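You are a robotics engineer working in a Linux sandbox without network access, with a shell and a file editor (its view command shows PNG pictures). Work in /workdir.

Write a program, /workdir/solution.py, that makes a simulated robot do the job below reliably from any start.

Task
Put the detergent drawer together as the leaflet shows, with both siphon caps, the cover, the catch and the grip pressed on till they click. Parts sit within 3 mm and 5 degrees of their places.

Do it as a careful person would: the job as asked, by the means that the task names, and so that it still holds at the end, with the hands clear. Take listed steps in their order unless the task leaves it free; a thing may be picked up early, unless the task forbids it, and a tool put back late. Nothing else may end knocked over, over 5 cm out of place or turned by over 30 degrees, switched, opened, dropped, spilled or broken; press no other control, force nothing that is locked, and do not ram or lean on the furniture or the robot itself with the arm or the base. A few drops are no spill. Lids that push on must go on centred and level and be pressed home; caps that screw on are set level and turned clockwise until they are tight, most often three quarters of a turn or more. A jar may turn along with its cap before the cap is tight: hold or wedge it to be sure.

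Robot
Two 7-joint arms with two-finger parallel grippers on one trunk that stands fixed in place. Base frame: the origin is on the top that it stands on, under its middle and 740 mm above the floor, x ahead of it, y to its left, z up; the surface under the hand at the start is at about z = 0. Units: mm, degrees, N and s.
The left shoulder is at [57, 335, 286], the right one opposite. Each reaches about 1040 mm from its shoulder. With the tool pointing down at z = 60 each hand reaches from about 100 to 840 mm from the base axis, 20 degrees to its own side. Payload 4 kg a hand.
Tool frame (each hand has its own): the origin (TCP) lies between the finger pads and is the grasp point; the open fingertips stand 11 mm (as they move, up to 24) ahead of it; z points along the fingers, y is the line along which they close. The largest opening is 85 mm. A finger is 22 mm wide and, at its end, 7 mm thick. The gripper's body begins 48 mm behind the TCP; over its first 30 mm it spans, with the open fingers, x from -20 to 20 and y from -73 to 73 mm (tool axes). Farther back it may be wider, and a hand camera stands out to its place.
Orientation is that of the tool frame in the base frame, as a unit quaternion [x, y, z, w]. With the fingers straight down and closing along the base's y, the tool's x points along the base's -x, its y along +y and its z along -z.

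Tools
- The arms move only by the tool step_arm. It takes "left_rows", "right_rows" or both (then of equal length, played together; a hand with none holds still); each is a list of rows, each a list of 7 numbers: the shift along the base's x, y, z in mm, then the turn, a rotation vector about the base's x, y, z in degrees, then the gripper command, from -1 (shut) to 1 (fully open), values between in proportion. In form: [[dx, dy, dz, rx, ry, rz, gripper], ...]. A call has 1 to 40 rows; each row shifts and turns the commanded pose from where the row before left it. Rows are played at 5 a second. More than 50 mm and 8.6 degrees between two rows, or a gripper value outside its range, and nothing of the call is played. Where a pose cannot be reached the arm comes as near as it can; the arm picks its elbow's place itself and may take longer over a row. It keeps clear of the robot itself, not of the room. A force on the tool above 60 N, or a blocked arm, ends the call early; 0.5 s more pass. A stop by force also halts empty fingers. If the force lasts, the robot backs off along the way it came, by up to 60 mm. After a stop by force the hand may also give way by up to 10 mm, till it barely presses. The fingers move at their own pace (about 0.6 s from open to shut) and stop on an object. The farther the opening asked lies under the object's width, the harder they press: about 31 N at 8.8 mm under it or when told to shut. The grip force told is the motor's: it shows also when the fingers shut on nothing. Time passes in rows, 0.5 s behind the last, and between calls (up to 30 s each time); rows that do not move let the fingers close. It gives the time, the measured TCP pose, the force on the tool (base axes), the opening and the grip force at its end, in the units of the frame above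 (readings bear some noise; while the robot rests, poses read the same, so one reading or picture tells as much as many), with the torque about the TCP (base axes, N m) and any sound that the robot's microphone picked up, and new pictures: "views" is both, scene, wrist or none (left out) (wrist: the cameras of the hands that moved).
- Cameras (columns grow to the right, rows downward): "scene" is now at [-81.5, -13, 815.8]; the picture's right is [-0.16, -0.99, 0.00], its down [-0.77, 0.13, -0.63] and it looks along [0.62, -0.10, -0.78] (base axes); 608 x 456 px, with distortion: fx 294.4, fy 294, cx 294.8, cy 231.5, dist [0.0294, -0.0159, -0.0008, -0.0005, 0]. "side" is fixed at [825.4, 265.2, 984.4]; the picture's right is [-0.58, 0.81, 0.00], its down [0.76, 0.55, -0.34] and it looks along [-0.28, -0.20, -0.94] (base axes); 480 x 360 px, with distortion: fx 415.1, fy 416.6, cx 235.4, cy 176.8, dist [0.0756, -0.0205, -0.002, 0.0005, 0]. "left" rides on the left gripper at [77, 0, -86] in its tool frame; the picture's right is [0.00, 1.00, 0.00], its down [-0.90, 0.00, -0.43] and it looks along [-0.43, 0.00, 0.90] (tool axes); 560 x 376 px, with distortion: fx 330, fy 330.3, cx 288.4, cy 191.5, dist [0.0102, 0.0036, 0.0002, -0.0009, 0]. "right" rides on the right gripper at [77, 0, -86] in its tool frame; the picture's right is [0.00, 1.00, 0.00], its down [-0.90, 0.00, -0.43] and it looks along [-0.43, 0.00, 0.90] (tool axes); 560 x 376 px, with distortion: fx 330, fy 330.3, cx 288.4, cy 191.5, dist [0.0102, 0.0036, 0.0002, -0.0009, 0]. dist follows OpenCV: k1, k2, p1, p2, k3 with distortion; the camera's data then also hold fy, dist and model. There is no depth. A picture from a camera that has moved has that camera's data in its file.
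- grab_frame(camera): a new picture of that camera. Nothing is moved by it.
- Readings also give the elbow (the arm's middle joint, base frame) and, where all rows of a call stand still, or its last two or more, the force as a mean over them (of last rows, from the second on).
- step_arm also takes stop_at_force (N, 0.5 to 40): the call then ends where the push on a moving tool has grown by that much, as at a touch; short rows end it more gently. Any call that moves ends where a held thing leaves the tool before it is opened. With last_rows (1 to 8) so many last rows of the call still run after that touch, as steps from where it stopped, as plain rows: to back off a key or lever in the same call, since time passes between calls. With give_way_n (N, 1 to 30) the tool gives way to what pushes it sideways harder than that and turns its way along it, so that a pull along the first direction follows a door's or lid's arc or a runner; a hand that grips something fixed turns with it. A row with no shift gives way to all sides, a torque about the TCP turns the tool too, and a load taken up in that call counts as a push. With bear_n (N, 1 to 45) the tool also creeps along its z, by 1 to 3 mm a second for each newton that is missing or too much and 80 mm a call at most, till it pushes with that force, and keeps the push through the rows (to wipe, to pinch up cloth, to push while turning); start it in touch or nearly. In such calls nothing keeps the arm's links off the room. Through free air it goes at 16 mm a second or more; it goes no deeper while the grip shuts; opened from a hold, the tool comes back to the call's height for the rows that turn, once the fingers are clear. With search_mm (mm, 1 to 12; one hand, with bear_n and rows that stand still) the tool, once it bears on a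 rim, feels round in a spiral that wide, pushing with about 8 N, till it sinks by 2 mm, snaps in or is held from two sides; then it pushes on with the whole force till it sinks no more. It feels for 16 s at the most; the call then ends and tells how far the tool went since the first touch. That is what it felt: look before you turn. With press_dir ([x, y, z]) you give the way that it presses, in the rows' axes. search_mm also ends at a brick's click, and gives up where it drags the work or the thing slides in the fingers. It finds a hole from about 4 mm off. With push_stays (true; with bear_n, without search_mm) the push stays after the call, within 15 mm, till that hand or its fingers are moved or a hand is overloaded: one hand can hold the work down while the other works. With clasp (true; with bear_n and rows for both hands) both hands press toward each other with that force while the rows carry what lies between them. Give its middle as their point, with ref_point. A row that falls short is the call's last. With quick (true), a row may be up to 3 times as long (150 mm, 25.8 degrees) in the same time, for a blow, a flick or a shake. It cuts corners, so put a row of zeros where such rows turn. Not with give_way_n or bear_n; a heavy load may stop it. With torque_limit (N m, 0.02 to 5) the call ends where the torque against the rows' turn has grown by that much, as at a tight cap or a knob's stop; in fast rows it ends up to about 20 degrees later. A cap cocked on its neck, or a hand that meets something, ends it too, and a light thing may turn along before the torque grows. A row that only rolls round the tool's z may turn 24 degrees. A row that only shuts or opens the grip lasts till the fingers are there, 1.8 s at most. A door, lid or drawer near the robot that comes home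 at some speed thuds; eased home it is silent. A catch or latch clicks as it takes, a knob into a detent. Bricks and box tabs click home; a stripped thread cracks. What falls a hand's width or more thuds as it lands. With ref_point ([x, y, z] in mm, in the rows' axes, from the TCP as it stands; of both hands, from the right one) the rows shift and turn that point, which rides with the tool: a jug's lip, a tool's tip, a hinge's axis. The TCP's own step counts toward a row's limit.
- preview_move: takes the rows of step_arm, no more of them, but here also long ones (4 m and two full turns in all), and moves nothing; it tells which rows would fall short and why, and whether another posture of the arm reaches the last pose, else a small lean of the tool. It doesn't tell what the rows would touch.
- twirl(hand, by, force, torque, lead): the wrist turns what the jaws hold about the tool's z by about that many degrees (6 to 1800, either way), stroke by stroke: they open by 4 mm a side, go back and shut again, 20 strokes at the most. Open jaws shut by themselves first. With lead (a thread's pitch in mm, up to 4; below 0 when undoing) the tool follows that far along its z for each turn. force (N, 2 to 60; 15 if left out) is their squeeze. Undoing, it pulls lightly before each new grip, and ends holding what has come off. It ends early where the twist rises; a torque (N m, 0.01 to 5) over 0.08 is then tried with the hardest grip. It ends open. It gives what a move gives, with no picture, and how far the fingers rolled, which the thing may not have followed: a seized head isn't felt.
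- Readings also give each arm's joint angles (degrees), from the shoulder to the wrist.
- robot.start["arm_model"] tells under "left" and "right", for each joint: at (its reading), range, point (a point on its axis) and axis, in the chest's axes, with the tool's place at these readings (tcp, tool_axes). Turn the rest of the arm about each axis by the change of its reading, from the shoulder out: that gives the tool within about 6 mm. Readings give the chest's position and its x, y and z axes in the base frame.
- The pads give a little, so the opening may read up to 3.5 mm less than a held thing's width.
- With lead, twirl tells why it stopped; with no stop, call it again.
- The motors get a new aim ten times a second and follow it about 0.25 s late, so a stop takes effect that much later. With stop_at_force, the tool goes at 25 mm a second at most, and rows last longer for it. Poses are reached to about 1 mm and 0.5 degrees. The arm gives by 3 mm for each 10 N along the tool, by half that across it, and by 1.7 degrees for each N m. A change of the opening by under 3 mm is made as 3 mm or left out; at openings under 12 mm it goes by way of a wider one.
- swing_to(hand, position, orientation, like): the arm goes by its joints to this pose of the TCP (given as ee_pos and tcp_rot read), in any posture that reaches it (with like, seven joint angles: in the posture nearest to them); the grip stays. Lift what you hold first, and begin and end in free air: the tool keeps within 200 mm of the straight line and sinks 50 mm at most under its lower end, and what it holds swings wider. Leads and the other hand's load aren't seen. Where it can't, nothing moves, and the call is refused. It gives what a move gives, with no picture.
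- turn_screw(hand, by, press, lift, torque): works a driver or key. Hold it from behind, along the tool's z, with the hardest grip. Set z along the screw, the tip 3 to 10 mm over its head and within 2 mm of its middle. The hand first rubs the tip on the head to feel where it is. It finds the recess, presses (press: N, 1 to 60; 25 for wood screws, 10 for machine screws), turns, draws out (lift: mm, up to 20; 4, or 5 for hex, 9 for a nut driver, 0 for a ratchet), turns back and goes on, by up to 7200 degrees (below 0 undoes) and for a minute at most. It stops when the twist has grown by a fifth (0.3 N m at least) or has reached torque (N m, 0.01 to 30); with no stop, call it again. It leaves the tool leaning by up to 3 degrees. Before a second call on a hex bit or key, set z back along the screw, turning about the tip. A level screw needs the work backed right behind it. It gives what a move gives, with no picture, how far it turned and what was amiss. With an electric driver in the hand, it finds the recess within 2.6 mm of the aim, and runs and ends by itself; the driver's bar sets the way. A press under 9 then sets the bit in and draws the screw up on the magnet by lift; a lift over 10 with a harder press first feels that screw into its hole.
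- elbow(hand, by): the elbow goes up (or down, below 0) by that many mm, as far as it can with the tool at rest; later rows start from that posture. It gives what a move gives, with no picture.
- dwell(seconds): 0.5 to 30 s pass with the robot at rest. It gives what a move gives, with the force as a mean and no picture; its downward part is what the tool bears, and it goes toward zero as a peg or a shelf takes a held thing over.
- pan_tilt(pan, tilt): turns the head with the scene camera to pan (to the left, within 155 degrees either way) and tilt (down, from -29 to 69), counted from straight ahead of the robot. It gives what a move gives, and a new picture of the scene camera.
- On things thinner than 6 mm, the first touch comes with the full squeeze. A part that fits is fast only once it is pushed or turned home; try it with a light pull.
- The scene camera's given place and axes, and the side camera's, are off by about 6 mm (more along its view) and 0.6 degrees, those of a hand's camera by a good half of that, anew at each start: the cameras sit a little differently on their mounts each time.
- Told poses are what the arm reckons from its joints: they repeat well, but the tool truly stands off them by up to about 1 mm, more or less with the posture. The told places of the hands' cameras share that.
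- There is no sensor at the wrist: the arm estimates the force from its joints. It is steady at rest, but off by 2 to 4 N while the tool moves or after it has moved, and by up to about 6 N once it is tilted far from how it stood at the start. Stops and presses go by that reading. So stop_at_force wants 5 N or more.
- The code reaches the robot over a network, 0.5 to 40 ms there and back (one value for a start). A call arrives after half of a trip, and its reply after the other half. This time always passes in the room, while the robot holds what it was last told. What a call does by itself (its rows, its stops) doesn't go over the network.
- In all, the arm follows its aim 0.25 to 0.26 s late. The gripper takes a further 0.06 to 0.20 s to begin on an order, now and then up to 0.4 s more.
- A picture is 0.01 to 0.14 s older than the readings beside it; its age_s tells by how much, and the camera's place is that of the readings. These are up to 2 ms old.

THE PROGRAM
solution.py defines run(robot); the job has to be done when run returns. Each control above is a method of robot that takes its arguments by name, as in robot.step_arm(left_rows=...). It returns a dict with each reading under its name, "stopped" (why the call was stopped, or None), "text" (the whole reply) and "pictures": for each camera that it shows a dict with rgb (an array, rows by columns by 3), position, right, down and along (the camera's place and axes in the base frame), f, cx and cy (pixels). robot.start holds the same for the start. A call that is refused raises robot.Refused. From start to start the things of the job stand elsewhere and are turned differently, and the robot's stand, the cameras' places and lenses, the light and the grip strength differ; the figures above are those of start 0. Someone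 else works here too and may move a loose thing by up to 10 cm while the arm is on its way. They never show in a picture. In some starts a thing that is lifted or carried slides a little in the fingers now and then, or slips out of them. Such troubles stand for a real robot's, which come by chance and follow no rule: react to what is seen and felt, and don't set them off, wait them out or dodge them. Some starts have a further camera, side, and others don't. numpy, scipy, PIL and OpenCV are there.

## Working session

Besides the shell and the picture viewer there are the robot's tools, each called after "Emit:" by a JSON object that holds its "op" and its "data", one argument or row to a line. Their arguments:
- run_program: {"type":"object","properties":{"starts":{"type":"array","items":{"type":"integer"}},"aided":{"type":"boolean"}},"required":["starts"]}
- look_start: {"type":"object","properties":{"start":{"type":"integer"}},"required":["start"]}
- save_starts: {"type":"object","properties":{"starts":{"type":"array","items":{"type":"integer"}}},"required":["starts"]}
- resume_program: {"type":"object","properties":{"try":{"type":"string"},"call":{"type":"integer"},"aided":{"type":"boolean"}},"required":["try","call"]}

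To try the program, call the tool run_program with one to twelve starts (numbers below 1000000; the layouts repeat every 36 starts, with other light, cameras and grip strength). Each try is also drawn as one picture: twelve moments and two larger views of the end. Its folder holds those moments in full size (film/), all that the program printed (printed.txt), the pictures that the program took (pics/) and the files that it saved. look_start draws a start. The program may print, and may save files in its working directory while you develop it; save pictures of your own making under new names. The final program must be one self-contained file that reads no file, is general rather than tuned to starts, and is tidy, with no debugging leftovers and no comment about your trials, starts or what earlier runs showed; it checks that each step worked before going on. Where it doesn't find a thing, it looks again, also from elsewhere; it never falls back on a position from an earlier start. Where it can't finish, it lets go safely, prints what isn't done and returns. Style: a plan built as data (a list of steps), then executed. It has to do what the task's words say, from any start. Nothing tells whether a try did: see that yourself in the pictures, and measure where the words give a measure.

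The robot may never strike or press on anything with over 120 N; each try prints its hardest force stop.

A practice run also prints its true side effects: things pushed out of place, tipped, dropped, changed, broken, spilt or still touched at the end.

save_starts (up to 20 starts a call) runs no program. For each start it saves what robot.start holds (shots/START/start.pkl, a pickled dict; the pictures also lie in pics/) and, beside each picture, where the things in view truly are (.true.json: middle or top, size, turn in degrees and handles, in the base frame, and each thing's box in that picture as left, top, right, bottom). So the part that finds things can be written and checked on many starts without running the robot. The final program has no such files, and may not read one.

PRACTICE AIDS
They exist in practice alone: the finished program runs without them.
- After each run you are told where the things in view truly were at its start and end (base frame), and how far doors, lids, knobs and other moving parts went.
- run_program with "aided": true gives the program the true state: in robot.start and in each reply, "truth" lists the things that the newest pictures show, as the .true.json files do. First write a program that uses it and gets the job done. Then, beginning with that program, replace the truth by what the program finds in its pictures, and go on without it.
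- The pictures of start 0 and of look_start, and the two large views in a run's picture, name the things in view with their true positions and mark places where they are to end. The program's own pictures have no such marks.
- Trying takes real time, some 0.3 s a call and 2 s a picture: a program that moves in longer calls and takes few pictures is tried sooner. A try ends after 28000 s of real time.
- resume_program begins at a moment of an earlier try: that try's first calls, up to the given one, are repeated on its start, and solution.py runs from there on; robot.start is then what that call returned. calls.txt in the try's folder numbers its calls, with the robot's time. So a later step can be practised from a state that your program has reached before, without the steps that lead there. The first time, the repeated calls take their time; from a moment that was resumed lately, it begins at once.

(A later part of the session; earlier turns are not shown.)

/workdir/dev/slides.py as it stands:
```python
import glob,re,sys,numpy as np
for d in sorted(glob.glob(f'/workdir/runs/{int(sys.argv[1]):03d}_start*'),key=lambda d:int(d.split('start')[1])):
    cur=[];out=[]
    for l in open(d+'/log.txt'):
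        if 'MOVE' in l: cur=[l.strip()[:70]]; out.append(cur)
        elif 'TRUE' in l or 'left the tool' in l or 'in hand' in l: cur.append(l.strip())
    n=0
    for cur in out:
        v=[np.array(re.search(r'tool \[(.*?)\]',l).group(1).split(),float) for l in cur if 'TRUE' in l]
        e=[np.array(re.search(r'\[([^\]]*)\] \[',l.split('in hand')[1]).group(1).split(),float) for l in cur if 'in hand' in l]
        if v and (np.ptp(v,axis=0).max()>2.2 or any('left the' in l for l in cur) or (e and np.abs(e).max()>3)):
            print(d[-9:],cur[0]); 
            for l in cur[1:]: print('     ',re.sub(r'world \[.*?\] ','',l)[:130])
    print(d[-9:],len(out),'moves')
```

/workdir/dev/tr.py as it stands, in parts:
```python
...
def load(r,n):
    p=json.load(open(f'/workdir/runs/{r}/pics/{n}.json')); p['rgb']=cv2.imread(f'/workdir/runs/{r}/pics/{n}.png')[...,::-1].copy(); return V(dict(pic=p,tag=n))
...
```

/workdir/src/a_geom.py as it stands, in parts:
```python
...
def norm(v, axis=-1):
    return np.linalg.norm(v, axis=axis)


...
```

```bash
cd /workdir && cat > dev/moved.py <<'EOF'
import glob,pickle,sys,numpy as np
for d in sorted(glob.glob(f'/workdir/runs/{int(sys.argv[1]):03d}_*')):
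    last={}; out=[]
    for f in sorted(glob.glob(d+'/v*.pkl')):
        v=pickle.load(open(f,'rb'))
        for t in v.get('truth') or []:
            if 'centre' not in t or t['name']=='siphon cap': continue
            c=np.array(t['centre']); n=t['name']
            if n in last and np.linalg.norm(c-last[n][0])>6 and c[2]<45 and abs(c[2]-last[n][0][2])<3: out.append((f[-7:-4],n,last[n][0].round().tolist(),c.round().tolist(),round(t['yaw']-last[n][1])))
            last[n]=c,t['yaw']
    print(d[-8:]); [print('   ',o) for o in out]
EOF
python dev/moved.py 18; python - <<'EOF'
import pickle
v=pickle.load(open('/workdir/runs/018_start16/v133.pkl','rb')); print(v['truth'])
EOF
```

```text
_start10
    ('006', 'thin bamboo cane', [903.0, 50.0, 16.0], [947.0, 50.0, 16.0], 0)
    ('008', 'thin bamboo cane', [947.0, 50.0, 16.0], [903.0, 50.0, 16.0], 0)
    ('008', 'thin bamboo cane', [903.0, 50.0, 16.0], [947.0, 50.0, 16.0], 0)
    ('009', 'thin bamboo cane', [947.0, 50.0, 16.0], [903.0, 50.0, 16.0], 0)
    ('009', 'thin bamboo cane', [903.0, 50.0, 16.0], [947.0, 50.0, 16.0], 0)
    ('010', 'thin bamboo cane', [947.0, 50.0, 16.0], [903.0, 50.0, 16.0], 0)
    ('010', 'thin bamboo cane', [903.0, 50.0, 16.0], [947.0, 50.0, 16.0], 0)
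    ('014', 'thin bamboo cane', [947.0, 50.0, 16.0], [903.0, 50.0, 16.0], 0)
    ('014', 'thin bamboo cane', [903.0, 50.0, 16.0], [947.0, 50.0, 16.0], 0)
    ('015', 'thin bamboo cane', [947.0, 50.0, 16.0], [903.0, 50.0, 16.0], 0)
    ('015', 'thin bamboo cane', [903.0, 50.0, 16.0], [947.0, 50.0, 16.0], 0)
    ('016', 'thin bamboo cane', [947.0, 50.0, 16.0], [903.0, 50.0, 16.0], 0)
    ('016', 'thin bamboo cane', [903.0, 50.0, 16.0], [947.0, 50.0, 16.0], 0)
    ('020', 'thin bamboo cane', [947.0, 50.0, 16.0], [903.0, 50.0, 16.0], 0)
    ('051', 'thin bamboo cane', [903.0, 50.0, 16.0], [947.0, 50.0, 16.0], 0)
    ('051', 'thick bamboo cane', [859.0, 50.0, 19.0], [991.0, 50.0, 19.0], 0)
    ('052', 'thick bamboo cane', [991.0, 50.0, 19.0], [859.0, 50.0, 19.0], 0)
    ('052', 'thin bamboo cane', [947.0, 50.0, 16.0], [903.0, 50.0, 16.0], 0)
    ('052', 'thin bamboo cane', [903.0, 50.0, 16.0], [947.0, 50.0, 16.0], 0)
    ('052', 'thick bamboo cane', [859.0, 50.0, 19.0], [991.0, 50.0, 19.0], 0)
    ('053', 'thick bamboo cane', [991.0, 50.0, 19.0], [859.0, 50.0, 19.0], 0)
    ('053', 'thin bamboo cane', [947.0, 50.0, 16.0], [903.0, 50.0, 16.0], 0)
    ('053', 'thin bamboo cane', [903.0, 50.0, 16.0], [947.0, 50.0, 16.0], 0)
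    ('053', 'thick bamboo cane', [859.0, 50.0, 19.0], [991.0, 50.0, 19.0], 0)
    ('054', 'thick bamboo cane', [991.0, 50.0, 19.0], [859.0, 50.0, 19.0], 0)
    ('060', 'thin bamboo cane', [947.0, 50.0, 16.0], [903.0, 50.0, 16.0], 0)
    ('060', 'thin bamboo cane', [903.0, 50.0, 16.0], [947.0, 50.0, 16.0], 0)
    ('061', 'thin bamboo cane', [947.0, 50.0, 16.0], [903.0, 50.0, 16.0], 0)
    ('061', 'thin bamboo cane', [903.0, 50.0, 16.0], [947.0, 50.0, 16.0], 0)
    ('062', 'thin bamboo cane', [947.0, 50.0, 16.0], [903.0, 50.0, 16.0], 0)
    ('062', 'thin bamboo cane', [903.0, 50.0, 16.0], [947.0, 50.0, 16.0], 0)
    ('066', 'thin bamboo cane', [947.0, 50.0, 16.0], [903.0, 50.0, 16.0], 0)
    ('066', 'thin bamboo cane', [903.0, 50.0, 16.0], [947.0, 50.0, 16.0], 0)
    ('067', 'thin bamboo cane', [947.0, 50.0, 16.0], [903.0, 50.0, 16.0], 0)
    ('067', 'thin bamboo cane', [903.0, 50.0, 16.0], [947.0, 50.0, 16.0], 0)
_start11
    ('008', 'thin bamboo cane', [953.0, 50.0, 16.0], [997.0, 50.0, 16.0], 0)
    ('009', 'thin bamboo cane', [997.0, 50.0, 16.0], [953.0, 50.0, 16.0], 0)
    ('009', 'thin bamboo cane', [953.0, 50.0, 16.0], [997.0, 50.0, 16.0], 0)
    ('010', 'thin bamboo cane', [997.0, 50.0, 16.0], [953.0, 50.0, 16.0], 0)
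    ('010', 'thin bamboo cane', [953.0, 50.0, 16.0], [997.0, 50.0, 16.0], 0)
    ('011', 'thin bamboo cane', [997.0, 50.0, 16.0], [953.0, 50.0, 16.0], 0)
    ('011', 'thin bamboo cane', [953.0, 50.0, 16.0], [997.0, 50.0, 16.0], 0)
    ('012', 'thin bamboo cane', [997.0, 50.0, 16.0], [953.0, 50.0, 16.0], 0)
    ('012', 'thin bamboo cane', [953.0, 50.0, 16.0], [997.0, 50.0, 16.0], 0)
    ('013', 'thin bamboo cane', [997.0, 50.0, 16.0], [953.0, 50.0, 16.0], 0)
    ('013', 'thin bamboo cane', [953.0, 50.0, 16.0], [997.0, 50.0, 16.0], 0)
    ('014', 'thin bamboo cane', [997.0, 50.0, 16.0], [953.0, 50.0, 16.0], 0)
    ('014', 'thin bamboo cane', [953.0, 50.0, 16.0], [997.0, 50.0, 16.0], 0)
    ('015', 'thin bamboo cane', [997.0, 50.0, 16.0], [953.0, 50.0, 16.0], 0)
    ('015', 'thin bamboo cane', [953.0, 50.0, 16.0], [997.0, 50.0, 16.0], 0)
    ('020', 'thin bamboo cane', [997.0, 50.0, 16.0], [953.0, 50.0, 16.0], 0)
    ('020', 'thin bamboo cane', [953.0, 50.0, 16.0], [997.0, 50.0, 16.0], 0)
    ('021', 'thin bamboo cane', [997.0, 50.0, 16.0], [953.0, 50.0, 16.0], 0)
    ('021', 'thin bamboo cane', [953.0, 50.0, 16.0], [997.0, 50.0, 16.0], 0)
    ('022', 'thin bamboo cane', [997.0, 50.0, 16.0], [953.0, 50.0, 16.0], 0)
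    ('022', 'thin bamboo cane', [953.0, 50.0, 16.0], [997.0, 50.0, 16.0], 0)
    ('032', 'thin bamboo cane', [997.0, 50.0, 16.0], [953.0, 50.0, 16.0], 0)
    ('053', 'thin bamboo cane', [953.0, 50.0, 16.0], [997.0, 50.0, 16.0], 0)
    ('054', 'thin bamboo cane', [997.0, 50.0, 16.0], [953.0, 50.0, 16.0], 0)
    ('055', 'thin bamboo cane', [953.0, 50.0, 16.0], [997.0, 50.0, 16.0], 0)
_start12
    ('008', 'thin bamboo cane', [1003.0, 0.0, 16.0], [1047.0, 0.0, 16.0], 0)
    ('009', 'thin bamboo cane', [1047.0, 0.0, 16.0], [1003.0, 0.0, 16.0], 0)
    ('009', 'thin bamboo cane', [1003.0, 0.0, 16.0], [1047.0, 0.0, 16.0], 0)
    ('010', 'thin bamboo cane', [1047.0, 0.0, 16.0], [1003.0, 0.0, 16.0], 0)
    ('010', 'thin bamboo cane', [1003.0, 0.0, 16.0], [1047.0, 0.0, 16.0], 0)
    ('014', 'thin bamboo cane', [1047.0, 0.0, 16.0], [1003.0, 0.0, 16.0], 0)
    ('015', 'thin bamboo cane', [1003.0, 0.0, 16.0], [1047.0, 0.0, 16.0], 0)
    ('016', 'thin bamboo cane', [1047.0, 0.0, 16.0], [1003.0, 0.0, 16.0], 0)
    ('021', 'thin bamboo cane', [1003.0, 0.0, 16.0], [1047.0, 0.0, 16.0], 0)
    ('022', 'thin bamboo cane', [1047.0, 0.0, 16.0], [1003.0, 0.0, 16.0], 0)
    ('064', 'thin bamboo cane', [1003.0, 0.0, 16.0], [1047.0, 0.0, 16.0], 0)
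    ('064', 'thick bamboo cane', [959.0, 0.0, 19.0], [1091.0, 0.0, 19.0], 0)
    ('065', 'thick bamboo cane', [1091.0, 0.0, 19.0], [959.0, 0.0, 19.0], 0)
    ('065', 'thin bamboo cane', [1047.0, 0.0, 16.0], [1003.0, 0.0, 16.0], 0)
    ('065', 'thin bamboo cane', [1003.0, 0.0, 16.0], [1047.0, 0.0, 16.0], 0)
    ('065', 'thick bamboo cane', [959.0, 0.0, 19.0], [1091.0, 0.0, 19.0], 0)
    ('066', 'thick bamboo cane', [1091.0, 0.0, 19.0], [959.0, 0.0, 19.0], 0)
    ('066', 'thin bamboo cane', [1047.0, 0.0, 16.0], [1003.0, 0.0, 16.0], 0)
    ('066', 'thin bamboo cane', [1003.0, 0.0, 16.0], [1047.0, 0.0, 16.0], 0)
    ('066', 'thick bamboo cane', [959.0, 0.0, 19.0], [1091.0, 0.0, 19.0], 0)
    ('070', 'thick bamboo cane', [1091.0, 0.0, 19.0], [959.0, 0.0, 19.0], 0)
    ('070', 'thin bamboo cane', [1047.0, 0.0, 16.0], [1003.0, 0.0, 16.0], 0)
    ('070', 'thin bamboo cane', [1003.0, 0.0, 16.0], [1047.0, 0.0, 16.0], 0)
    ('070', 'thick bamboo cane', [959.0, 0.0, 19.0], [1091.0, 0.0, 19.0], 0)
    ('071', 'thick bamboo cane', [1091.0, 0.0, 19.0], [959.0, 0.0, 19.0], 0)
    ('071', 'thin bamboo cane', [1047.0, 0.0, 16.0], [1003.0, 0.0, 16.0], 0)
    ('071', 'thin bamboo cane', [1003.0, 0.0, 16.0], [1047.0, 0.0, 16.0], 0)
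    ('071', 'thick bamboo cane', [959.0, 0.0, 19.0], [1091.0, 0.0, 19.0], 0)
    ('072', 'thick bamboo cane', [1091.0, 0.0, 19.0], [959.0, 0.0, 19.0], 0)
    ('072', 'thin bamboo cane', [1047.0, 0.0, 16.0], [1003.0, 0.0, 16.0], 0)
    ('072', 'thin bamboo cane', [1003.0, 0.0, 16.0], [1047.0, 0.0, 16.0], 0)
    ('072', 'thick bamboo cane', [959.0, 0.0, 19.0], [1091.0, 0.0, 19.0], 0)
_start13
    ('011', 'thin bamboo cane', [953.0, 0.0, 16.0], [997.0, 0.0, 16.0], 0)
    ('012', 'thin bamboo cane', [997.0, 0.0, 16.0], [953.0, 0.0, 16.0], 0)
    ('012', 'thin bamboo cane', [953.0, 0.0, 16.0], [997.0, 0.0, 16.0], 0)
    ('012', 'thick bamboo cane', [909.0, 0.0, 19.0], [1041.0, 0.0, 19.0], 0)
    ('014', 'thick bamboo cane', [1041.0, 0.0, 19.0], [909.0, 0.0, 19.0], 0)
    ('014', 'thin bamboo cane', [997.0, 0.0, 16.0], [953.0, 0.0, 16.0], 0)
    ('014', 'thin bamboo cane', [953.0, 0.0, 16.0], [997.0, 0.0, 16.0], 0)
    ('015', 'thin bamboo cane', [997.0, 0.0, 16.0], [953.0, 0.0, 16.0], 0)
    ('015', 'thin bamboo cane', [953.0, 0.0, 16.0], [997.0, 0.0, 16.0], 0)
    ('016', 'thin bamboo cane', [997.0, 0.0, 16.0], [953.0, 0.0, 16.0], 0)
    ('016', 'thin bamboo cane', [953.0, 0.0, 16.0], [997.0, 0.0, 16.0], 0)
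    ('020', 'thin bamboo cane', [997.0, 0.0, 16.0], [953.0, 0.0, 16.0], 0)
    ('026', 'thin bamboo cane', [953.0, 0.0, 16.0], [997.0, 0.0, 16.0], 0)
    ('027', 'thin bamboo cane', [997.0, 0.0, 16.0], [953.0, 0.0, 16.0], 0)
    ('027', 'thin bamboo cane', [953.0, 0.0, 16.0], [997.0, 0.0, 16.0], 0)
    ('028', 'thin bamboo cane', [997.0, 0.0, 16.0], [953.0, 0.0, 16.0], 0)
    ('028', 'thin bamboo cane', [953.0, 0.0, 16.0], [997.0, 0.0, 16.0], 0)
    ('029', 'thin bamboo cane', [997.0, 0.0, 16.0], [953.0, 0.0, 16.0], 0)
    ('029', 'thin bamboo cane', [953.0, 0.0, 16.0], [997.0, 0.0, 16.0], 0)
    ('033', 'thin bamboo cane', [997.0, 0.0, 16.0], [953.0, 0.0, 16.0], 0)
_start14
    ('011', 'thin bamboo cane', [1003.0, 0.0, 16.0], [1047.0, 0.0, 16.0], 0)
    ('012', 'thin bamboo cane', [1047.0, 0.0, 16.0], [1003.0, 0.0, 16.0], 0)
    ('012', 'thin bamboo cane', [1003.0, 0.0, 16.0], [1047.0, 0.0, 16.0], 0)
    ('012', 'thick bamboo cane', [959.0, 0.0, 19.0], [1091.0, 0.0, 19.0], 0)
    ('017', 'thick bamboo cane', [1091.0, 0.0, 19.0], [959.0, 0.0, 19.0], 0)
_start15
    ('006', 'thin bamboo cane', [853.0, 0.0, 16.0], [897.0, 0.0, 16.0], 0)
    ('006', 'thick bamboo cane', [809.0, 0.0, 19.0], [941.0, 0.0, 19.0], 0)
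    ('008', 'thick bamboo cane', [941.0, 0.0, 19.0], [809.0, 0.0, 19.0], 0)
    ('008', 'thin bamboo cane', [897.0, 0.0, 16.0], [853.0, 0.0, 16.0], 0)
    ('008', 'thin bamboo cane', [853.0, 0.0, 16.0], [897.0, 0.0, 16.0], 0)
    ('009', 'thin bamboo cane', [897.0, 0.0, 16.0], [853.0, 0.0, 16.0], 0)
    ('009', 'thin bamboo cane', [853.0, 0.0, 16.0], [897.0, 0.0, 16.0], 0)
    ('010', 'thin bamboo cane', [897.0, 0.0, 16.0], [853.0, 0.0, 16.0], 0)
    ('010', 'thin bamboo cane', [853.0, 0.0, 16.0], [897.0, 0.0, 16.0], 0)
    ('014', 'thin bamboo cane', [897.0, 0.0, 16.0], [853.0, 0.0, 16.0], 0)
    ('014', 'thin bamboo cane', [853.0, 0.0, 16.0], [897.0, 0.0, 16.0], 0)
    ('015', 'thin bamboo cane', [897.0, 0.0, 16.0], [853.0, 0.0, 16.0], 0)
    ('015', 'thin bamboo cane', [853.0, 0.0, 16.0], [897.0, 0.0, 16.0], 0)
    ('016', 'thin bamboo cane', [897.0, 0.0, 16.0], [853.0, 0.0, 16.0], 0)
    ('016', 'thin bamboo cane', [853.0, 0.0, 16.0], [897.0, 0.0, 16.0], 0)
    ('020', 'thin bamboo cane', [897.0, 0.0, 16.0], [853.0, 0.0, 16.0], 0)
_start16
    ('005', 'thin bamboo cane', [674.0, 603.0, 16.0], [705.0, 635.0, 16.0], 0)
    ('008', 'thin bamboo cane', [705.0, 635.0, 16.0], [674.0, 603.0, 16.0], 0)
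    ('008', 'thin bamboo cane', [674.0, 603.0, 16.0], [705.0, 635.0, 16.0], 0)
    ('008', 'thick bamboo cane', [643.0, 572.0, 19.0], [736.0, 666.0, 19.0], 0)
    ('009', 'thick bamboo cane', [736.0, 666.0, 19.0], [643.0, 572.0, 19.0], 0)
    ('009', 'thin bamboo cane', [705.0, 635.0, 16.0], [674.0, 603.0, 16.0], 0)
    ('009', 'thin bamboo cane', [674.0, 603.0, 16.0], [705.0, 635.0, 16.0], 0)
    ('009', 'thick bamboo cane', [643.0, 572.0, 19.0], [736.0, 666.0, 19.0], 0)
    ('010', 'thick bamboo cane', [736.0, 666.0, 19.0], [643.0, 572.0, 19.0], 0)
    ('010', 'thin bamboo cane', [705.0, 635.0, 16.0], [674.0, 603.0, 16.0], 0)
    ('010', 'thin bamboo cane', [674.0, 603.0, 16.0], [705.0, 635.0, 16.0], 0)
    ('010', 'thick bamboo cane', [643.0, 572.0, 19.0], [736.0, 666.0, 19.0], 0)
    ('011', 'thick bamboo cane', [736.0, 666.0, 19.0], [643.0, 572.0, 19.0], 0)
    ('014', 'thin bamboo cane', [705.0, 635.0, 16.0], [674.0, 603.0, 16.0], 0)
    ('014', 'thin bamboo cane', [674.0, 603.0, 16.0], [705.0, 635.0, 16.0], 0)
    ('014', 'thick bamboo cane', [643.0, 572.0, 19.0], [736.0, 666.0, 19.0], 0)
    ('015', 'thick bamboo cane', [736.0, 666.0, 19.0], [643.0, 572.0, 19.0], 0)
    ('015', 'thin bamboo cane', [705.0, 635.0, 16.0], [674.0, 603.0, 16.0], 0)
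    ('015', 'thin bamboo cane', [674.0, 603.0, 16.0], [705.0, 635.0, 16.0], 0)
    ('015', 'thick bamboo cane', [643.0, 572.0, 19.0], [736.0, 666.0, 19.0], 0)
    ('016', 'thick bamboo cane', [736.0, 666.0, 19.0], [643.0, 572.0, 19.0], 0)
    ('016', 'thin bamboo cane', [705.0, 635.0, 16.0], [674.0, 603.0, 16.0], 0)
    ('016', 'thin bamboo cane', [674.0, 603.0, 16.0], [705.0, 635.0, 16.0], 0)
    ('016', 'thick bamboo cane', [643.0, 572.0, 19.0], [736.0, 666.0, 19.0], 0)
    ('017', 'thick bamboo cane', [736.0, 666.0, 19.0], [643.0, 572.0, 19.0], 0)
    ('020', 'thin bamboo cane', [705.0, 635.0, 16.0], [674.0, 603.0, 16.0], 0)
    ('024', 'thin bamboo cane', [674.0, 603.0, 16.0], [705.0, 635.0, 16.0], 0)
    ('025', 'thin bamboo cane', [705.0, 635.0, 16.0], [674.0, 603.0, 16.0], 0)
    ('025', 'thin bamboo cane', [674.0, 603.0, 16.0], [705.0, 635.0, 16.0], 0)
    ('026', 'thin bamboo cane', [705.0, 635.0, 16.0], [674.0, 603.0, 16.0], 0)
    ('026', 'thin bamboo cane', [674.0, 603.0, 16.0], [705.0, 635.0, 16.0], 0)
    ('027', 'thin bamboo cane', [705.0, 635.0, 16.0], [674.0, 603.0, 16.0], 0)
    ('027', 'thin bamboo cane', [674.0, 603.0, 16.0], [705.0, 635.0, 16.0], 0)
    ('047', 'thin bamboo cane', [705.0, 635.0, 16.0], [674.0, 603.0, 16.0], 0)
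    ('072', 'thin bamboo cane', [674.0, 603.0, 16.0], [705.0, 635.0, 16.0], 0)
    ('073', 'thin bamboo cane', [705.0, 635.0, 16.0], [674.0, 603.0, 16.0], 0)
    ('086', 'thin bamboo cane', [674.0, 603.0, 16.0], [705.0, 635.0, 16.0], 0)
    ('087', 'thin bamboo cane', [705.0, 635.0, 16.0], [674.0, 603.0, 16.0], 0)
    ('100', 'thin bamboo cane', [674.0, 603.0, 16.0], [705.0, 635.0, 16.0], 0)
    ('101', 'thin bamboo cane', [705.0, 635.0, 16.0], [674.0, 603.0, 16.0], 0)
    ('114', 'thin bamboo cane', [674.0, 603.0, 16.0], [705.0, 635.0, 16.0], 0)
    ('115', 'thin bamboo cane', [705.0, 635.0, 16.0], [674.0, 603.0, 16.0], 0)
    ('137', 'drawer grip', [264.0, -28.0, 8.0], [320.0, 48.0, 8.0], -1)
_start17
    ('005', 'thin bamboo cane', [603.0, 603.0, 16.0], [634.0, 634.0, 16.0], 0)
    ('005', 'thick bamboo cane', [572.0, 572.0, 19.0], [665.0, 665.0, 19.0], 0)
    ('006', 'thick bamboo cane', [665.0, 665.0, 19.0], [572.0, 572.0, 19.0], 0)
    ('006', 'thin bamboo cane', [634.0, 634.0, 16.0], [603.0, 603.0, 16.0], 0)
    ('006', 'thin bamboo cane', [603.0, 603.0, 16.0], [634.0, 634.0, 16.0], 0)
    ('006', 'thick bamboo cane', [572.0, 572.0, 19.0], [665.0, 665.0, 19.0], 0)
    ('010', 'thick bamboo cane', [665.0, 665.0, 19.0], [572.0, 572.0, 19.0], 0)
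    ('010', 'thin bamboo cane', [634.0, 634.0, 16.0], [603.0, 603.0, 16.0], 0)
    ('011', 'thin bamboo cane', [603.0, 603.0, 16.0], [634.0, 634.0, 16.0], 0)
    ('011', 'thick bamboo cane', [572.0, 572.0, 19.0], [665.0, 665.0, 19.0], 0)
    ('012', 'thick bamboo cane', [665.0, 665.0, 19.0], [572.0, 572.0, 19.0], 0)
    ('012', 'thin bamboo cane', [634.0, 634.0, 16.0], [603.0, 603.0, 16.0], 0)
    ('012', 'thin bamboo cane', [603.0, 603.0, 16.0], [634.0, 634.0, 16.0], 0)
    ('012', 'thick bamboo cane', [572.0, 572.0, 19.0], [665.0, 665.0, 19.0], 0)
    ('012', 'medium bamboo cane', [541.0, 541.0, 17.0], [697.0, 697.0, 17.0], 0)
    ('013', 'medium bamboo cane', [697.0, 697.0, 17.0], [541.0, 541.0, 17.0], 0)
    ('013', 'thick bamboo cane', [665.0, 665.0, 19.0], [572.0, 572.0, 19.0], 0)
< truncated lines 202-396 >
...0, 16.0], [1047.0, 0.0, 16.0], 0)
    ('033', 'thin bamboo cane', [1047.0, 0.0, 16.0], [1003.0, 0.0, 16.0], 0)
    ('033', 'thin bamboo cane', [1003.0, 0.0, 16.0], [1047.0, 0.0, 16.0], 0)
    ('034', 'thin bamboo cane', [1047.0, 0.0, 16.0], [1003.0, 0.0, 16.0], 0)
    ('034', 'thin bamboo cane', [1003.0, 0.0, 16.0], [1047.0, 0.0, 16.0], 0)
    ('042', 'thin bamboo cane', [1047.0, 0.0, 16.0], [1003.0, 0.0, 16.0], 0)
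    ('073', 'thin bamboo cane', [1003.0, 0.0, 16.0], [1047.0, 0.0, 16.0], 0)
    ('074', 'thin bamboo cane', [1047.0, 0.0, 16.0], [1003.0, 0.0, 16.0], 0)
    ('074', 'thin bamboo cane', [1003.0, 0.0, 16.0], [1047.0, 0.0, 16.0], 0)
    ('074', 'thick bamboo cane', [959.0, 0.0, 19.0], [1091.0, 0.0, 19.0], 0)
    ('081', 'thick bamboo cane', [1091.0, 0.0, 19.0], [959.0, 0.0, 19.0], 0)
    ('087', 'thin bamboo cane', [1047.0, 0.0, 16.0], [1003.0, 0.0, 16.0], 0)
    ('087', 'thin bamboo cane', [1003.0, 0.0, 16.0], [1047.0, 0.0, 16.0], 0)
    ('088', 'thin bamboo cane', [1047.0, 0.0, 16.0], [1003.0, 0.0, 16.0], 0)
    ('088', 'thin bamboo cane', [1003.0, 0.0, 16.0], [1047.0, 0.0, 16.0], 0)
    ('088', 'thick bamboo cane', [959.0, 0.0, 19.0], [1091.0, 0.0, 19.0], 0)
8_start8
    ('011', 'thin bamboo cane', [953.0, 50.0, 16.0], [997.0, 50.0, 16.0], 0)
    ('012', 'thin bamboo cane', [997.0, 50.0, 16.0], [953.0, 50.0, 16.0], 0)
    ('012', 'thin bamboo cane', [953.0, 50.0, 16.0], [997.0, 50.0, 16.0], 0)
    ('012', 'thick bamboo cane', [909.0, 50.0, 19.0], [1041.0, 50.0, 19.0], 0)
    ('014', 'thick bamboo cane', [1041.0, 50.0, 19.0], [909.0, 50.0, 19.0], 0)
    ('014', 'thin bamboo cane', [997.0, 50.0, 16.0], [953.0, 50.0, 16.0], 0)
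    ('014', 'thin bamboo cane', [953.0, 50.0, 16.0], [997.0, 50.0, 16.0], 0)
    ('015', 'thin bamboo cane', [997.0, 50.0, 16.0], [953.0, 50.0, 16.0], 0)
    ('015', 'thin bamboo cane', [953.0, 50.0, 16.0], [997.0, 50.0, 16.0], 0)
    ('016', 'thin bamboo cane', [997.0, 50.0, 16.0], [953.0, 50.0, 16.0], 0)
    ('016', 'thin bamboo cane', [953.0, 50.0, 16.0], [997.0, 50.0, 16.0], 0)
    ('017', 'thin bamboo cane', [997.0, 50.0, 16.0], [953.0, 50.0, 16.0], 0)
    ('017', 'thin bamboo cane', [953.0, 50.0, 16.0], [997.0, 50.0, 16.0], 0)
    ('018', 'thin bamboo cane', [997.0, 50.0, 16.0], [953.0, 50.0, 16.0], 0)
    ('018', 'thin bamboo cane', [953.0, 50.0, 16.0], [997.0, 50.0, 16.0], 0)
    ('019', 'thin bamboo cane', [997.0, 50.0, 16.0], [953.0, 50.0, 16.0], 0)
    ('019', 'thin bamboo cane', [953.0, 50.0, 16.0], [997.0, 50.0, 16.0], 0)
    ('020', 'thin bamboo cane', [997.0, 50.0, 16.0], [953.0, 50.0, 16.0], 0)
    ('020', 'thin bamboo cane', [953.0, 50.0, 16.0], [997.0, 50.0, 16.0], 0)
    ('021', 'thin bamboo cane', [997.0, 50.0, 16.0], [953.0, 50.0, 16.0], 0)
    ('021', 'thin bamboo cane', [953.0, 50.0, 16.0], [997.0, 50.0, 16.0], 0)
    ('022', 'thin bamboo cane', [997.0, 50.0, 16.0], [953.0, 50.0, 16.0], 0)
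    ('022', 'thin bamboo cane', [953.0, 50.0, 16.0], [997.0, 50.0, 16.0], 0)
    ('026', 'thin bamboo cane', [997.0, 50.0, 16.0], [953.0, 50.0, 16.0], 0)
    ('030', 'thin bamboo cane', [953.0, 50.0, 16.0], [997.0, 50.0, 16.0], 0)
    ('031', 'thin bamboo cane', [997.0, 50.0, 16.0], [953.0, 50.0, 16.0], 0)
    ('031', 'thin bamboo cane', [953.0, 50.0, 16.0], [997.0, 50.0, 16.0], 0)
    ('032', 'thin bamboo cane', [997.0, 50.0, 16.0], [953.0, 50.0, 16.0], 0)
    ('033', 'thin bamboo cane', [953.0, 50.0, 16.0], [997.0, 50.0, 16.0], 0)
    ('034', 'thin bamboo cane', [997.0, 50.0, 16.0], [953.0, 50.0, 16.0], 0)
    ('034', 'thin bamboo cane', [953.0, 50.0, 16.0], [997.0, 50.0, 16.0], 0)
    ('035', 'thin bamboo cane', [997.0, 50.0, 16.0], [953.0, 50.0, 16.0], 0)
    ('035', 'thin bamboo cane', [953.0, 50.0, 16.0], [997.0, 50.0, 16.0], 0)
    ('036', 'thin bamboo cane', [997.0, 50.0, 16.0], [953.0, 50.0, 16.0], 0)
    ('036', 'thin bamboo cane', [953.0, 50.0, 16.0], [997.0, 50.0, 16.0], 0)
    ('037', 'thin bamboo cane', [997.0, 50.0, 16.0], [953.0, 50.0, 16.0], 0)
    ('037', 'thin bamboo cane', [953.0, 50.0, 16.0], [997.0, 50.0, 16.0], 0)
    ('038', 'thin bamboo cane', [997.0, 50.0, 16.0], [953.0, 50.0, 16.0], 0)
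    ('038', 'thin bamboo cane', [953.0, 50.0, 16.0], [997.0, 50.0, 16.0], 0)
    ('039', 'thin bamboo cane', [997.0, 50.0, 16.0], [953.0, 50.0, 16.0], 0)
    ('039', 'thin bamboo cane', [953.0, 50.0, 16.0], [997.0, 50.0, 16.0], 0)
    ('040', 'thin bamboo cane', [997.0, 50.0, 16.0], [953.0, 50.0, 16.0], 0)
    ('040', 'thin bamboo cane', [953.0, 50.0, 16.0], [997.0, 50.0, 16.0], 0)
    ('041', 'thin bamboo cane', [997.0, 50.0, 16.0], [953.0, 50.0, 16.0], 0)
8_start9
    ('008', 'thin bamboo cane', [674.0, 745.0, 16.0], [705.0, 776.0, 16.0], 0)
    ('008', 'thick bamboo cane', [642.0, 714.0, 19.0], [736.0, 807.0, 19.0], 0)
    ('009', 'thick bamboo cane', [736.0, 807.0, 19.0], [642.0, 714.0, 19.0], 0)
    ('009', 'thin bamboo cane', [705.0, 776.0, 16.0], [674.0, 745.0, 16.0], 0)
    ('009', 'thin bamboo cane', [674.0, 745.0, 16.0], [705.0, 776.0, 16.0], 0)
    ('009', 'thick bamboo cane', [642.0, 714.0, 19.0], [736.0, 807.0, 19.0], 0)
    ('010', 'thick bamboo cane', [736.0, 807.0, 19.0], [642.0, 714.0, 19.0], 0)
    ('010', 'thin bamboo cane', [705.0, 776.0, 16.0], [674.0, 745.0, 16.0], 0)
    ('010', 'thin bamboo cane', [674.0, 745.0, 16.0], [705.0, 776.0, 16.0], 0)
    ('011', 'thin bamboo cane', [705.0, 776.0, 16.0], [674.0, 745.0, 16.0], 0)
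    ('014', 'thin bamboo cane', [674.0, 745.0, 16.0], [705.0, 776.0, 16.0], 0)
    ('015', 'thin bamboo cane', [705.0, 776.0, 16.0], [674.0, 745.0, 16.0], 0)
    ('015', 'thin bamboo cane', [674.0, 745.0, 16.0], [705.0, 776.0, 16.0], 0)
    ('016', 'thin bamboo cane', [705.0, 776.0, 16.0], [674.0, 745.0, 16.0], 0)
    ('016', 'thin bamboo cane', [674.0, 745.0, 16.0], [705.0, 776.0, 16.0], 0)
    ('020', 'thin bamboo cane', [705.0, 776.0, 16.0], [674.0, 745.0, 16.0], 0)
    ('020', 'thin bamboo cane', [674.0, 745.0, 16.0], [705.0, 776.0, 16.0], 0)
    ('021', 'thin bamboo cane', [705.0, 776.0, 16.0], [674.0, 745.0, 16.0], 0)
    ('021', 'thin bamboo cane', [674.0, 745.0, 16.0], [705.0, 776.0, 16.0], 0)
    ('022', 'thin bamboo cane', [705.0, 776.0, 16.0], [674.0, 745.0, 16.0], 0)
    ('022', 'thin bamboo cane', [674.0, 745.0, 16.0], [705.0, 776.0, 16.0], 0)
    ('023', 'thin bamboo cane', [705.0, 776.0, 16.0], [674.0, 745.0, 16.0], 0)
    ('023', 'thin bamboo cane', [674.0, 745.0, 16.0], [705.0, 776.0, 16.0], 0)
    ('024', 'thin bamboo cane', [705.0, 776.0, 16.0], [674.0, 745.0, 16.0], 0)
    ('025', 'thin bamboo cane', [674.0, 745.0, 16.0], [705.0, 776.0, 16.0], 0)
    ('026', 'thin bamboo cane', [705.0, 776.0, 16.0], [674.0, 745.0, 16.0], 0)
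    ('026', 'thin bamboo cane', [674.0, 745.0, 16.0], [705.0, 776.0, 16.0], 0)
    ('027', 'thin bamboo cane', [705.0, 776.0, 16.0], [674.0, 745.0, 16.0], 0)
    ('031', 'thin bamboo cane', [674.0, 745.0, 16.0], [705.0, 776.0, 16.0], 0)
    ('032', 'thin bamboo cane', [705.0, 776.0, 16.0], [674.0, 745.0, 16.0], 0)
    ('032', 'thin bamboo cane', [674.0, 745.0, 16.0], [705.0, 776.0, 16.0], 0)
    ('033', 'thin bamboo cane', [705.0, 776.0, 16.0], [674.0, 745.0, 16.0], 0)
    ('033', 'thin bamboo cane', [674.0, 745.0, 16.0], [705.0, 776.0, 16.0], 0)
    ('034', 'thin bamboo cane', [705.0, 776.0, 16.0], [674.0, 745.0, 16.0], 0)
    ('034', 'thin bamboo cane', [674.0, 745.0, 16.0], [705.0, 776.0, 16.0], 0)
    ('035', 'thin bamboo cane', [705.0, 776.0, 16.0], [674.0, 745.0, 16.0], 0)
    ('035', 'thin bamboo cane', [674.0, 745.0, 16.0], [705.0, 776.0, 16.0], 0)
    ('036', 'thin bamboo cane', [705.0, 776.0, 16.0], [674.0, 745.0, 16.0], 0)
    ('037', 'thin bamboo cane', [674.0, 745.0, 16.0], [705.0, 776.0, 16.0], 0)
    ('038', 'thin bamboo cane', [705.0, 776.0, 16.0], [674.0, 745.0, 16.0], 0)
    ('048', 'thin bamboo cane', [674.0, 745.0, 16.0], [705.0, 776.0, 16.0], 0)
    ('049', 'thin bamboo cane', [705.0, 776.0, 16.0], [674.0, 745.0, 16.0], 0)
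    ('049', 'thin bamboo cane', [674.0, 745.0, 16.0], [705.0, 776.0, 16.0], 0)
    ('050', 'thin bamboo cane', [705.0, 776.0, 16.0], [674.0, 745.0, 16.0], 0)
    ('050', 'thin bamboo cane', [674.0, 745.0, 16.0], [705.0, 776.0, 16.0], 0)
    ('060', 'thin bamboo cane', [705.0, 776.0, 16.0], [674.0, 745.0, 16.0], 0)
    ('065', 'thin bamboo cane', [674.0, 745.0, 16.0], [705.0, 776.0, 16.0], 0)
    ('065', 'thick bamboo cane', [642.0, 714.0, 19.0], [736.0, 807.0, 19.0], 0)
    ('066', 'thick bamboo cane', [736.0, 807.0, 19.0], [642.0, 714.0, 19.0], 0)
    ('066', 'thin bamboo cane', [705.0, 776.0, 16.0], [674.0, 745.0, 16.0], 0)
    ('066', 'thin bamboo cane', [674.0, 745.0, 16.0], [705.0, 776.0, 16.0], 0)
    ('066', 'thick bamboo cane', [642.0, 714.0, 19.0], [736.0, 807.0, 19.0], 0)
    ('066', 'medium bamboo cane', [611.0, 683.0, 17.0], [767.0, 838.0, 17.0], 0)
    ('073', 'medium bamboo cane', [767.0, 838.0, 17.0], [611.0, 683.0, 17.0], 0)
    ('073', 'thick bamboo cane', [736.0, 807.0, 19.0], [642.0, 714.0, 19.0], 0)
    ('074', 'thin bamboo cane', [705.0, 776.0, 16.0], [674.0, 745.0, 16.0], 0)
    ('079', 'thin bamboo cane', [674.0, 745.0, 16.0], [705.0, 776.0, 16.0], 0)
    ('079', 'thick bamboo cane', [642.0, 714.0, 19.0], [736.0, 807.0, 19.0], 0)
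    ('080', 'thick bamboo cane', [736.0, 807.0, 19.0], [642.0, 714.0, 19.0], 0)
    ('080', 'thin bamboo cane', [705.0, 776.0, 16.0], [674.0, 745.0, 16.0], 0)
    ('080', 'thin bamboo cane', [674.0, 745.0, 16.0], [705.0, 776.0, 16.0], 0)
    ('080', 'thick bamboo cane', [642.0, 714.0, 19.0], [736.0, 807.0, 19.0], 0)
    ('080', 'medium bamboo cane', [611.0, 683.0, 17.0], [767.0, 838.0, 17.0], 0)
    ('087', 'medium bamboo cane', [767.0, 838.0, 17.0], [611.0, 683.0, 17.0], 0)
    ('087', 'thick bamboo cane', [736.0, 807.0, 19.0], [642.0, 714.0, 19.0], 0)
    ('088', 'thin bamboo cane', [705.0, 776.0, 16.0], [674.0, 745.0, 16.0], 0)
    ('093', 'thin bamboo cane', [674.0, 745.0, 16.0], [705.0, 776.0, 16.0], 0)
    ('093', 'thick bamboo cane', [642.0, 714.0, 19.0], [736.0, 807.0, 19.0], 0)
    ('094', 'thick bamboo cane', [736.0, 807.0, 19.0], [642.0, 714.0, 19.0], 0)
    ('094', 'thin bamboo cane', [705.0, 776.0, 16.0], [674.0, 745.0, 16.0], 0)
    ('094', 'thin bamboo cane', [674.0, 745.0, 16.0], [705.0, 776.0, 16.0], 0)
    ('094', 'thick bamboo cane', [642.0, 714.0, 19.0], [736.0, 807.0, 19.0], 0)
    ('094', 'medium bamboo cane', [611.0, 683.0, 17.0], [767.0, 838.0, 17.0], 0)
    ('101', 'medium bamboo cane', [767.0, 838.0, 17.0], [611.0, 683.0, 17.0], 0)
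    ('101', 'thick bamboo cane', [736.0, 807.0, 19.0], [642.0, 714.0, 19.0], 0)
    ('102', 'thin bamboo cane', [705.0, 776.0, 16.0], [674.0, 745.0, 16.0], 0)
    ('107', 'thin bamboo cane', [674.0, 745.0, 16.0], [705.0, 776.0, 16.0], 0)
    ('107', 'thick bamboo cane', [642.0, 714.0, 19.0], [736.0, 807.0, 19.0], 0)
    ('108', 'thick bamboo cane', [736.0, 807.0, 19.0], [642.0, 714.0, 19.0], 0)
    ('108', 'thin bamboo cane', [705.0, 776.0, 16.0], [674.0, 745.0, 16.0], 0)
    ('108', 'thin bamboo cane', [674.0, 745.0, 16.0], [705.0, 776.0, 16.0], 0)
    ('108', 'thick bamboo cane', [642.0, 714.0, 19.0], [736.0, 807.0, 19.0], 0)
    ('108', 'medium bamboo cane', [611.0, 683.0, 17.0], [767.0, 838.0, 17.0], 0)
    ('115', 'medium bamboo cane', [767.0, 838.0, 17.0], [611.0, 683.0, 17.0], 0)
    ('115', 'thick bamboo cane', [736.0, 807.0, 19.0], [642.0, 714.0, 19.0], 0)
    ('116', 'thin bamboo cane', [705.0, 776.0, 16.0], [674.0, 745.0, 16.0], 0)
    ('121', 'thin bamboo cane', [674.0, 745.0, 16.0], [705.0, 776.0, 16.0], 0)
    ('121', 'thick bamboo cane', [642.0, 714.0, 19.0], [736.0, 807.0, 19.0], 0)
    ('122', 'thick bamboo cane', [736.0, 807.0, 19.0], [642.0, 714.0, 19.0], 0)
    ('122', 'thin bamboo cane', [705.0, 776.0, 16.0], [674.0, 745.0, 16.0], 0)
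    ('122', 'thin bamboo cane', [674.0, 745.0, 16.0], [705.0, 776.0, 16.0], 0)
    ('122', 'thick bamboo cane', [642.0, 714.0, 19.0], [736.0, 807.0, 19.0], 0)
    ('122', 'medium bamboo cane', [611.0, 683.0, 17.0], [767.0, 838.0, 17.0], 0)
    ('129', 'medium bamboo cane', [767.0, 838.0, 17.0], [611.0, 683.0, 17.0], 0)
    ('129', 'thick bamboo cane', [736.0, 807.0, 19.0], [642.0, 714.0, 19.0], 0)
    ('130', 'thin bamboo cane', [705.0, 776.0, 16.0], [674.0, 745.0, 16.0], 0)
    ('135', 'thin bamboo cane', [674.0, 745.0, 16.0], [705.0, 776.0, 16.0], 0)
    ('135', 'thick bamboo cane', [642.0, 714.0, 19.0], [736.0, 807.0, 19.0], 0)
    ('136', 'thick bamboo cane', [736.0, 807.0, 19.0], [642.0, 714.0, 19.0], 0)
    ('136', 'thin bamboo cane', [705.0, 776.0, 16.0], [674.0, 745.0, 16.0], 0)
    ('136', 'thin bamboo cane', [674.0, 745.0, 16.0], [705.0, 776.0, 16.0], 0)
    ('136', 'thick bamboo cane', [642.0, 714.0, 19.0], [736.0, 807.0, 19.0], 0)
    ('136', 'medium bamboo cane', [611.0, 683.0, 17.0], [767.0, 838.0, 17.0], 0)
    ('143', 'medium bamboo cane', [767.0, 838.0, 17.0], [611.0, 683.0, 17.0], 0)
    ('143', 'thick bamboo cane', [736.0, 807.0, 19.0], [642.0, 714.0, 19.0], 0)
    ('144', 'thin bamboo cane', [705.0, 776.0, 16.0], [674.0, 745.0, 16.0], 0)
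    ('149', 'thin bamboo cane', [674.0, 745.0, 16.0], [705.0, 776.0, 16.0], 0)
    ('149', 'thick bamboo cane', [642.0, 714.0, 19.0], [736.0, 807.0, 19.0], 0)
    ('150', 'thick bamboo cane', [736.0, 807.0, 19.0], [642.0, 714.0, 19.0], 0)
    ('150', 'thin bamboo cane', [705.0, 776.0, 16.0], [674.0, 745.0, 16.0], 0)
    ('150', 'thin bamboo cane', [674.0, 745.0, 16.0], [705.0, 776.0, 16.0], 0)
    ('150', 'thick bamboo cane', [642.0, 714.0, 19.0], [736.0, 807.0, 19.0], 0)
    ('150', 'medium bamboo cane', [611.0, 683.0, 17.0], [767.0, 838.0, 17.0], 0)
[{'name': 'detergent drawer body', 'centre': [226.0, 416.0, 26.0], 'size': [248.0, 130.0, 52.0], 'yaw': 117.0, 'tilt': 0, 'foot_top_z': [0.0, 52.0]}, {'name': 'liquid flap', 'centre': [236.0, 467.0, 37.0], 'size': [4.0, 59.0, 66.0], 'yaw': -63.0, 'tilt': 0, 'foot_top_z': [4.0, 70.0]}, {'name': 'powder comb', 'centre': [287.0, 363.0, 37.0], 'size': [4.0, 59.0, 66.0], 'yaw': 117.0, 'tilt': 0, 'foot_top_z': [4.0, 70.0]}, {'name': 'drawer front panel', 'centre': [170.0, 527.0, 104.0], 'size': [22.0, 156.0, 80.0], 'yaw': 117.0, 'tilt': 1, 'foot_top_z': [64.0, 145.0]}, {'name': 'siphon cap', 'centre': [214.0, 369.0, 24.0], 'size': [18.0, 18.0, 39.0], 'yaw': -100.0, 'tilt': 0, 'foot_top_z': [4.0, 43.0]}, {'name': 'siphon cap', 'centre': [239.0, 319.0, 24.0], 'size': [18.0, 18.0, 39.0], 'yaw': 10.0, 'tilt': 0, 'foot_top_z': [4.0, 43.0]}, {'name': 'softener cover', 'centre': [227.0, 344.0, 58.0], 'size': [118.0, 64.0, 26.0], 'yaw': 117.0, 'tilt': 0, 'foot_top_z': [45.0, 71.0]}, {'name': 'release catch', 'centre': [173.0, 451.0, 50.0], 'size': [24.0, 24.0, 20.0], 'yaw': 165.0, 'tilt': 0, 'foot_top_z': [40.0, 60.0]}, {'name': 'drawer grip', 'centre': [264.0, -28.0, 8.0], 'size': [20.0, 80.0, 16.0], 'yaw': -98.0, 'tilt': 0, 'foot_top_z':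 [0.0, 16.0]}, {'name': 'slotted drying stand', 'centre': [446.0, 518.0, 9.0], 'size': [100.0, 80.0, 18.0], 'yaw': -145.0, 'tilt': 0, 'foot_top_z': [0.0, 18.0]}]
```

```bash
cd /workdir && sed -i "s/t\['name'\]=='siphon cap'/t['name']=='siphon cap' or 'cane' in t['name']/" dev/moved.py && python dev/moved.py 18 | head -40
```

```text
_start10
_start11
_start12
_start13
_start14
_start15
_start16
    ('137', 'drawer grip', [264.0, -28.0, 8.0], [320.0, 48.0, 8.0], -1)
_start17
8_start6
8_start7
8_start8
8_start9
```

```bash
cd /workdir && for f in runs/*/log.txt; do awk -v f=$(basename $(dirname $f)) '/MOVE/{m=$0} /gripped [0-9]/{g=$1" "$2} /held thing left|has left the/{ if(!seen[g]++) print f, "|", m, "| grip", g, "|", substr($0,1,40)}' $f; done | cut -c1-190; python dev/slides.py 18 | cut -c1-170 | head -30
```

```text
016_start5 | [41 85s] MOVE powder comb right 22 23 28 True [635.85  80.06   2.4 ] | grip [52 116s] | [61 136s]   >> swing_to stopped (right h
017_start5 | [155 318s] MOVE first siphon cap left 50 53 17.6 False [475.  75.   0.] | grip [134 287s] | [158 328s]   >> swing_to stopped (left h
017_start5 | [200 408s] MOVE second siphon cap left 45 45 18 True [575.22 125.87   3.44] | grip [210 433s] | [215 438s]   >> swing_to stopped (left h
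018_start12 | [160 299s] MOVE second siphon cap left 8 8 18 False [442.09 -11.54   8.97] | grip [168 312s] | [176 327s]   >> swing_to stopped (left h
018_start15 | [105 214s] MOVE first siphon cap left 52 38 18 True [245.17 117.23   3.29] | grip [114 240s] | [118 244s]   >> step_arm stopped in row 
018_start17 | [177 353s] MOVE first siphon cap left 15 15 18 True [176.14 508.66   4.32] | grip [185 364s] | [194 374s]   >> swing_to stopped (left h
18_start6 8 moves
18_start7 8 moves
18_start8 9 moves
18_start9 8 moves
8_start10 11 moves
8_start11 13 moves
8_start12 [160 299s] MOVE second siphon cap left 8 8 18 False [442.09 -11.54   8
      [170 313s]    TRUE 35 siphon cap tool [-0.95  0.97  0.27] tilt 89 90 down [ 0.13 -0.01  0.99]
      [174 316s]    TRUE 36 siphon cap tool [-1.23  0.17  0.89] tilt 89 90 down [ 0.14 -0.    0.99]
      [176 327s]   >> swing_to stopped (left hand): the held thing left the tool; the commanded pose is now the measured one None
8_start12 11 moves
8_start13 [289 566s] MOVE front panel left 0 0 14 True [556.57  94.28  -0.24]
      [299 582s]    TRUE 57 drawer front panel tool [ 0.91 -0.21 -1.53] tilt 1 0 down [-0. -0.  1.]
      [303 586s]    TRUE 58 drawer front panel tool [ 0.25 -0.37 -1.46] tilt 0 0 down [0. 0. 1.]
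      [308 596s]    TRUE 59 drawer front panel tool [ 0.21 -0.27  2.25] tilt 0 0 down [ 0.01 -0.    1.  ]
      [308 596s] in hand 0.85 848 13.6 [0.06 0.02 4.1 ] [ 0.01 -0.83 -0.07]
      [311 601s]    TRUE 60 drawer front panel tool [-0.19  0.01  1.66] tilt 1 1 down [-0.01 -0.    1.  ]
      [311 601s] in hand 0.86 846 13.6 [0.   0.03 4.47] [ 0.   -0.74 -0.04]
8_start13 9 moves
8_start14 0 moves
8_start15 [105 214s] MOVE first siphon cap left 52 38 18 True [245.17 117.23   3
      [116 242s]    TRUE 26 siphon cap tool [ 0.63 -0.08  0.25] tilt 89 90 down [-0.8   0.    0.61]
      [118 244s]   >> step_arm stopped in row 3 (left hand): the held thing left the tool; the commanded pose is now the measured one No
8_start15 [383 654s] MOVE grip right 0 0 20 True [465.85 151.34  70.3 ]
      [396 684s]    TRUE 74 drawer grip tool [-0.25 -0.39 -0.98] tilt 0 0 down [-0.  0.  1.]
      [400 687s]    TRUE 75 drawer grip tool [-0.39 -0.65 -1.38] tilt 0 0 down [-0. -0.  1.]
      [406 694s]    TRUE 76 drawer grip tool [-0.35 -0.43  1.02] tilt 0 0 down [0. 0. 1.]
      [406 694s] in hand 0.74 390 20.0 [-0.5  -0.01 -0.16] [-0.01 -0.01  0.07]
      [409 699s]    TRUE 77 drawer grip tool [-1.15  0.17  0.72] tilt 1 1 down [-0.   -0.01  1.  ]
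      [409 699s] in hand 0.82 390 20.0 [-0.5  -0.04  1.13] [-0.01  0.47 -0.06]
```

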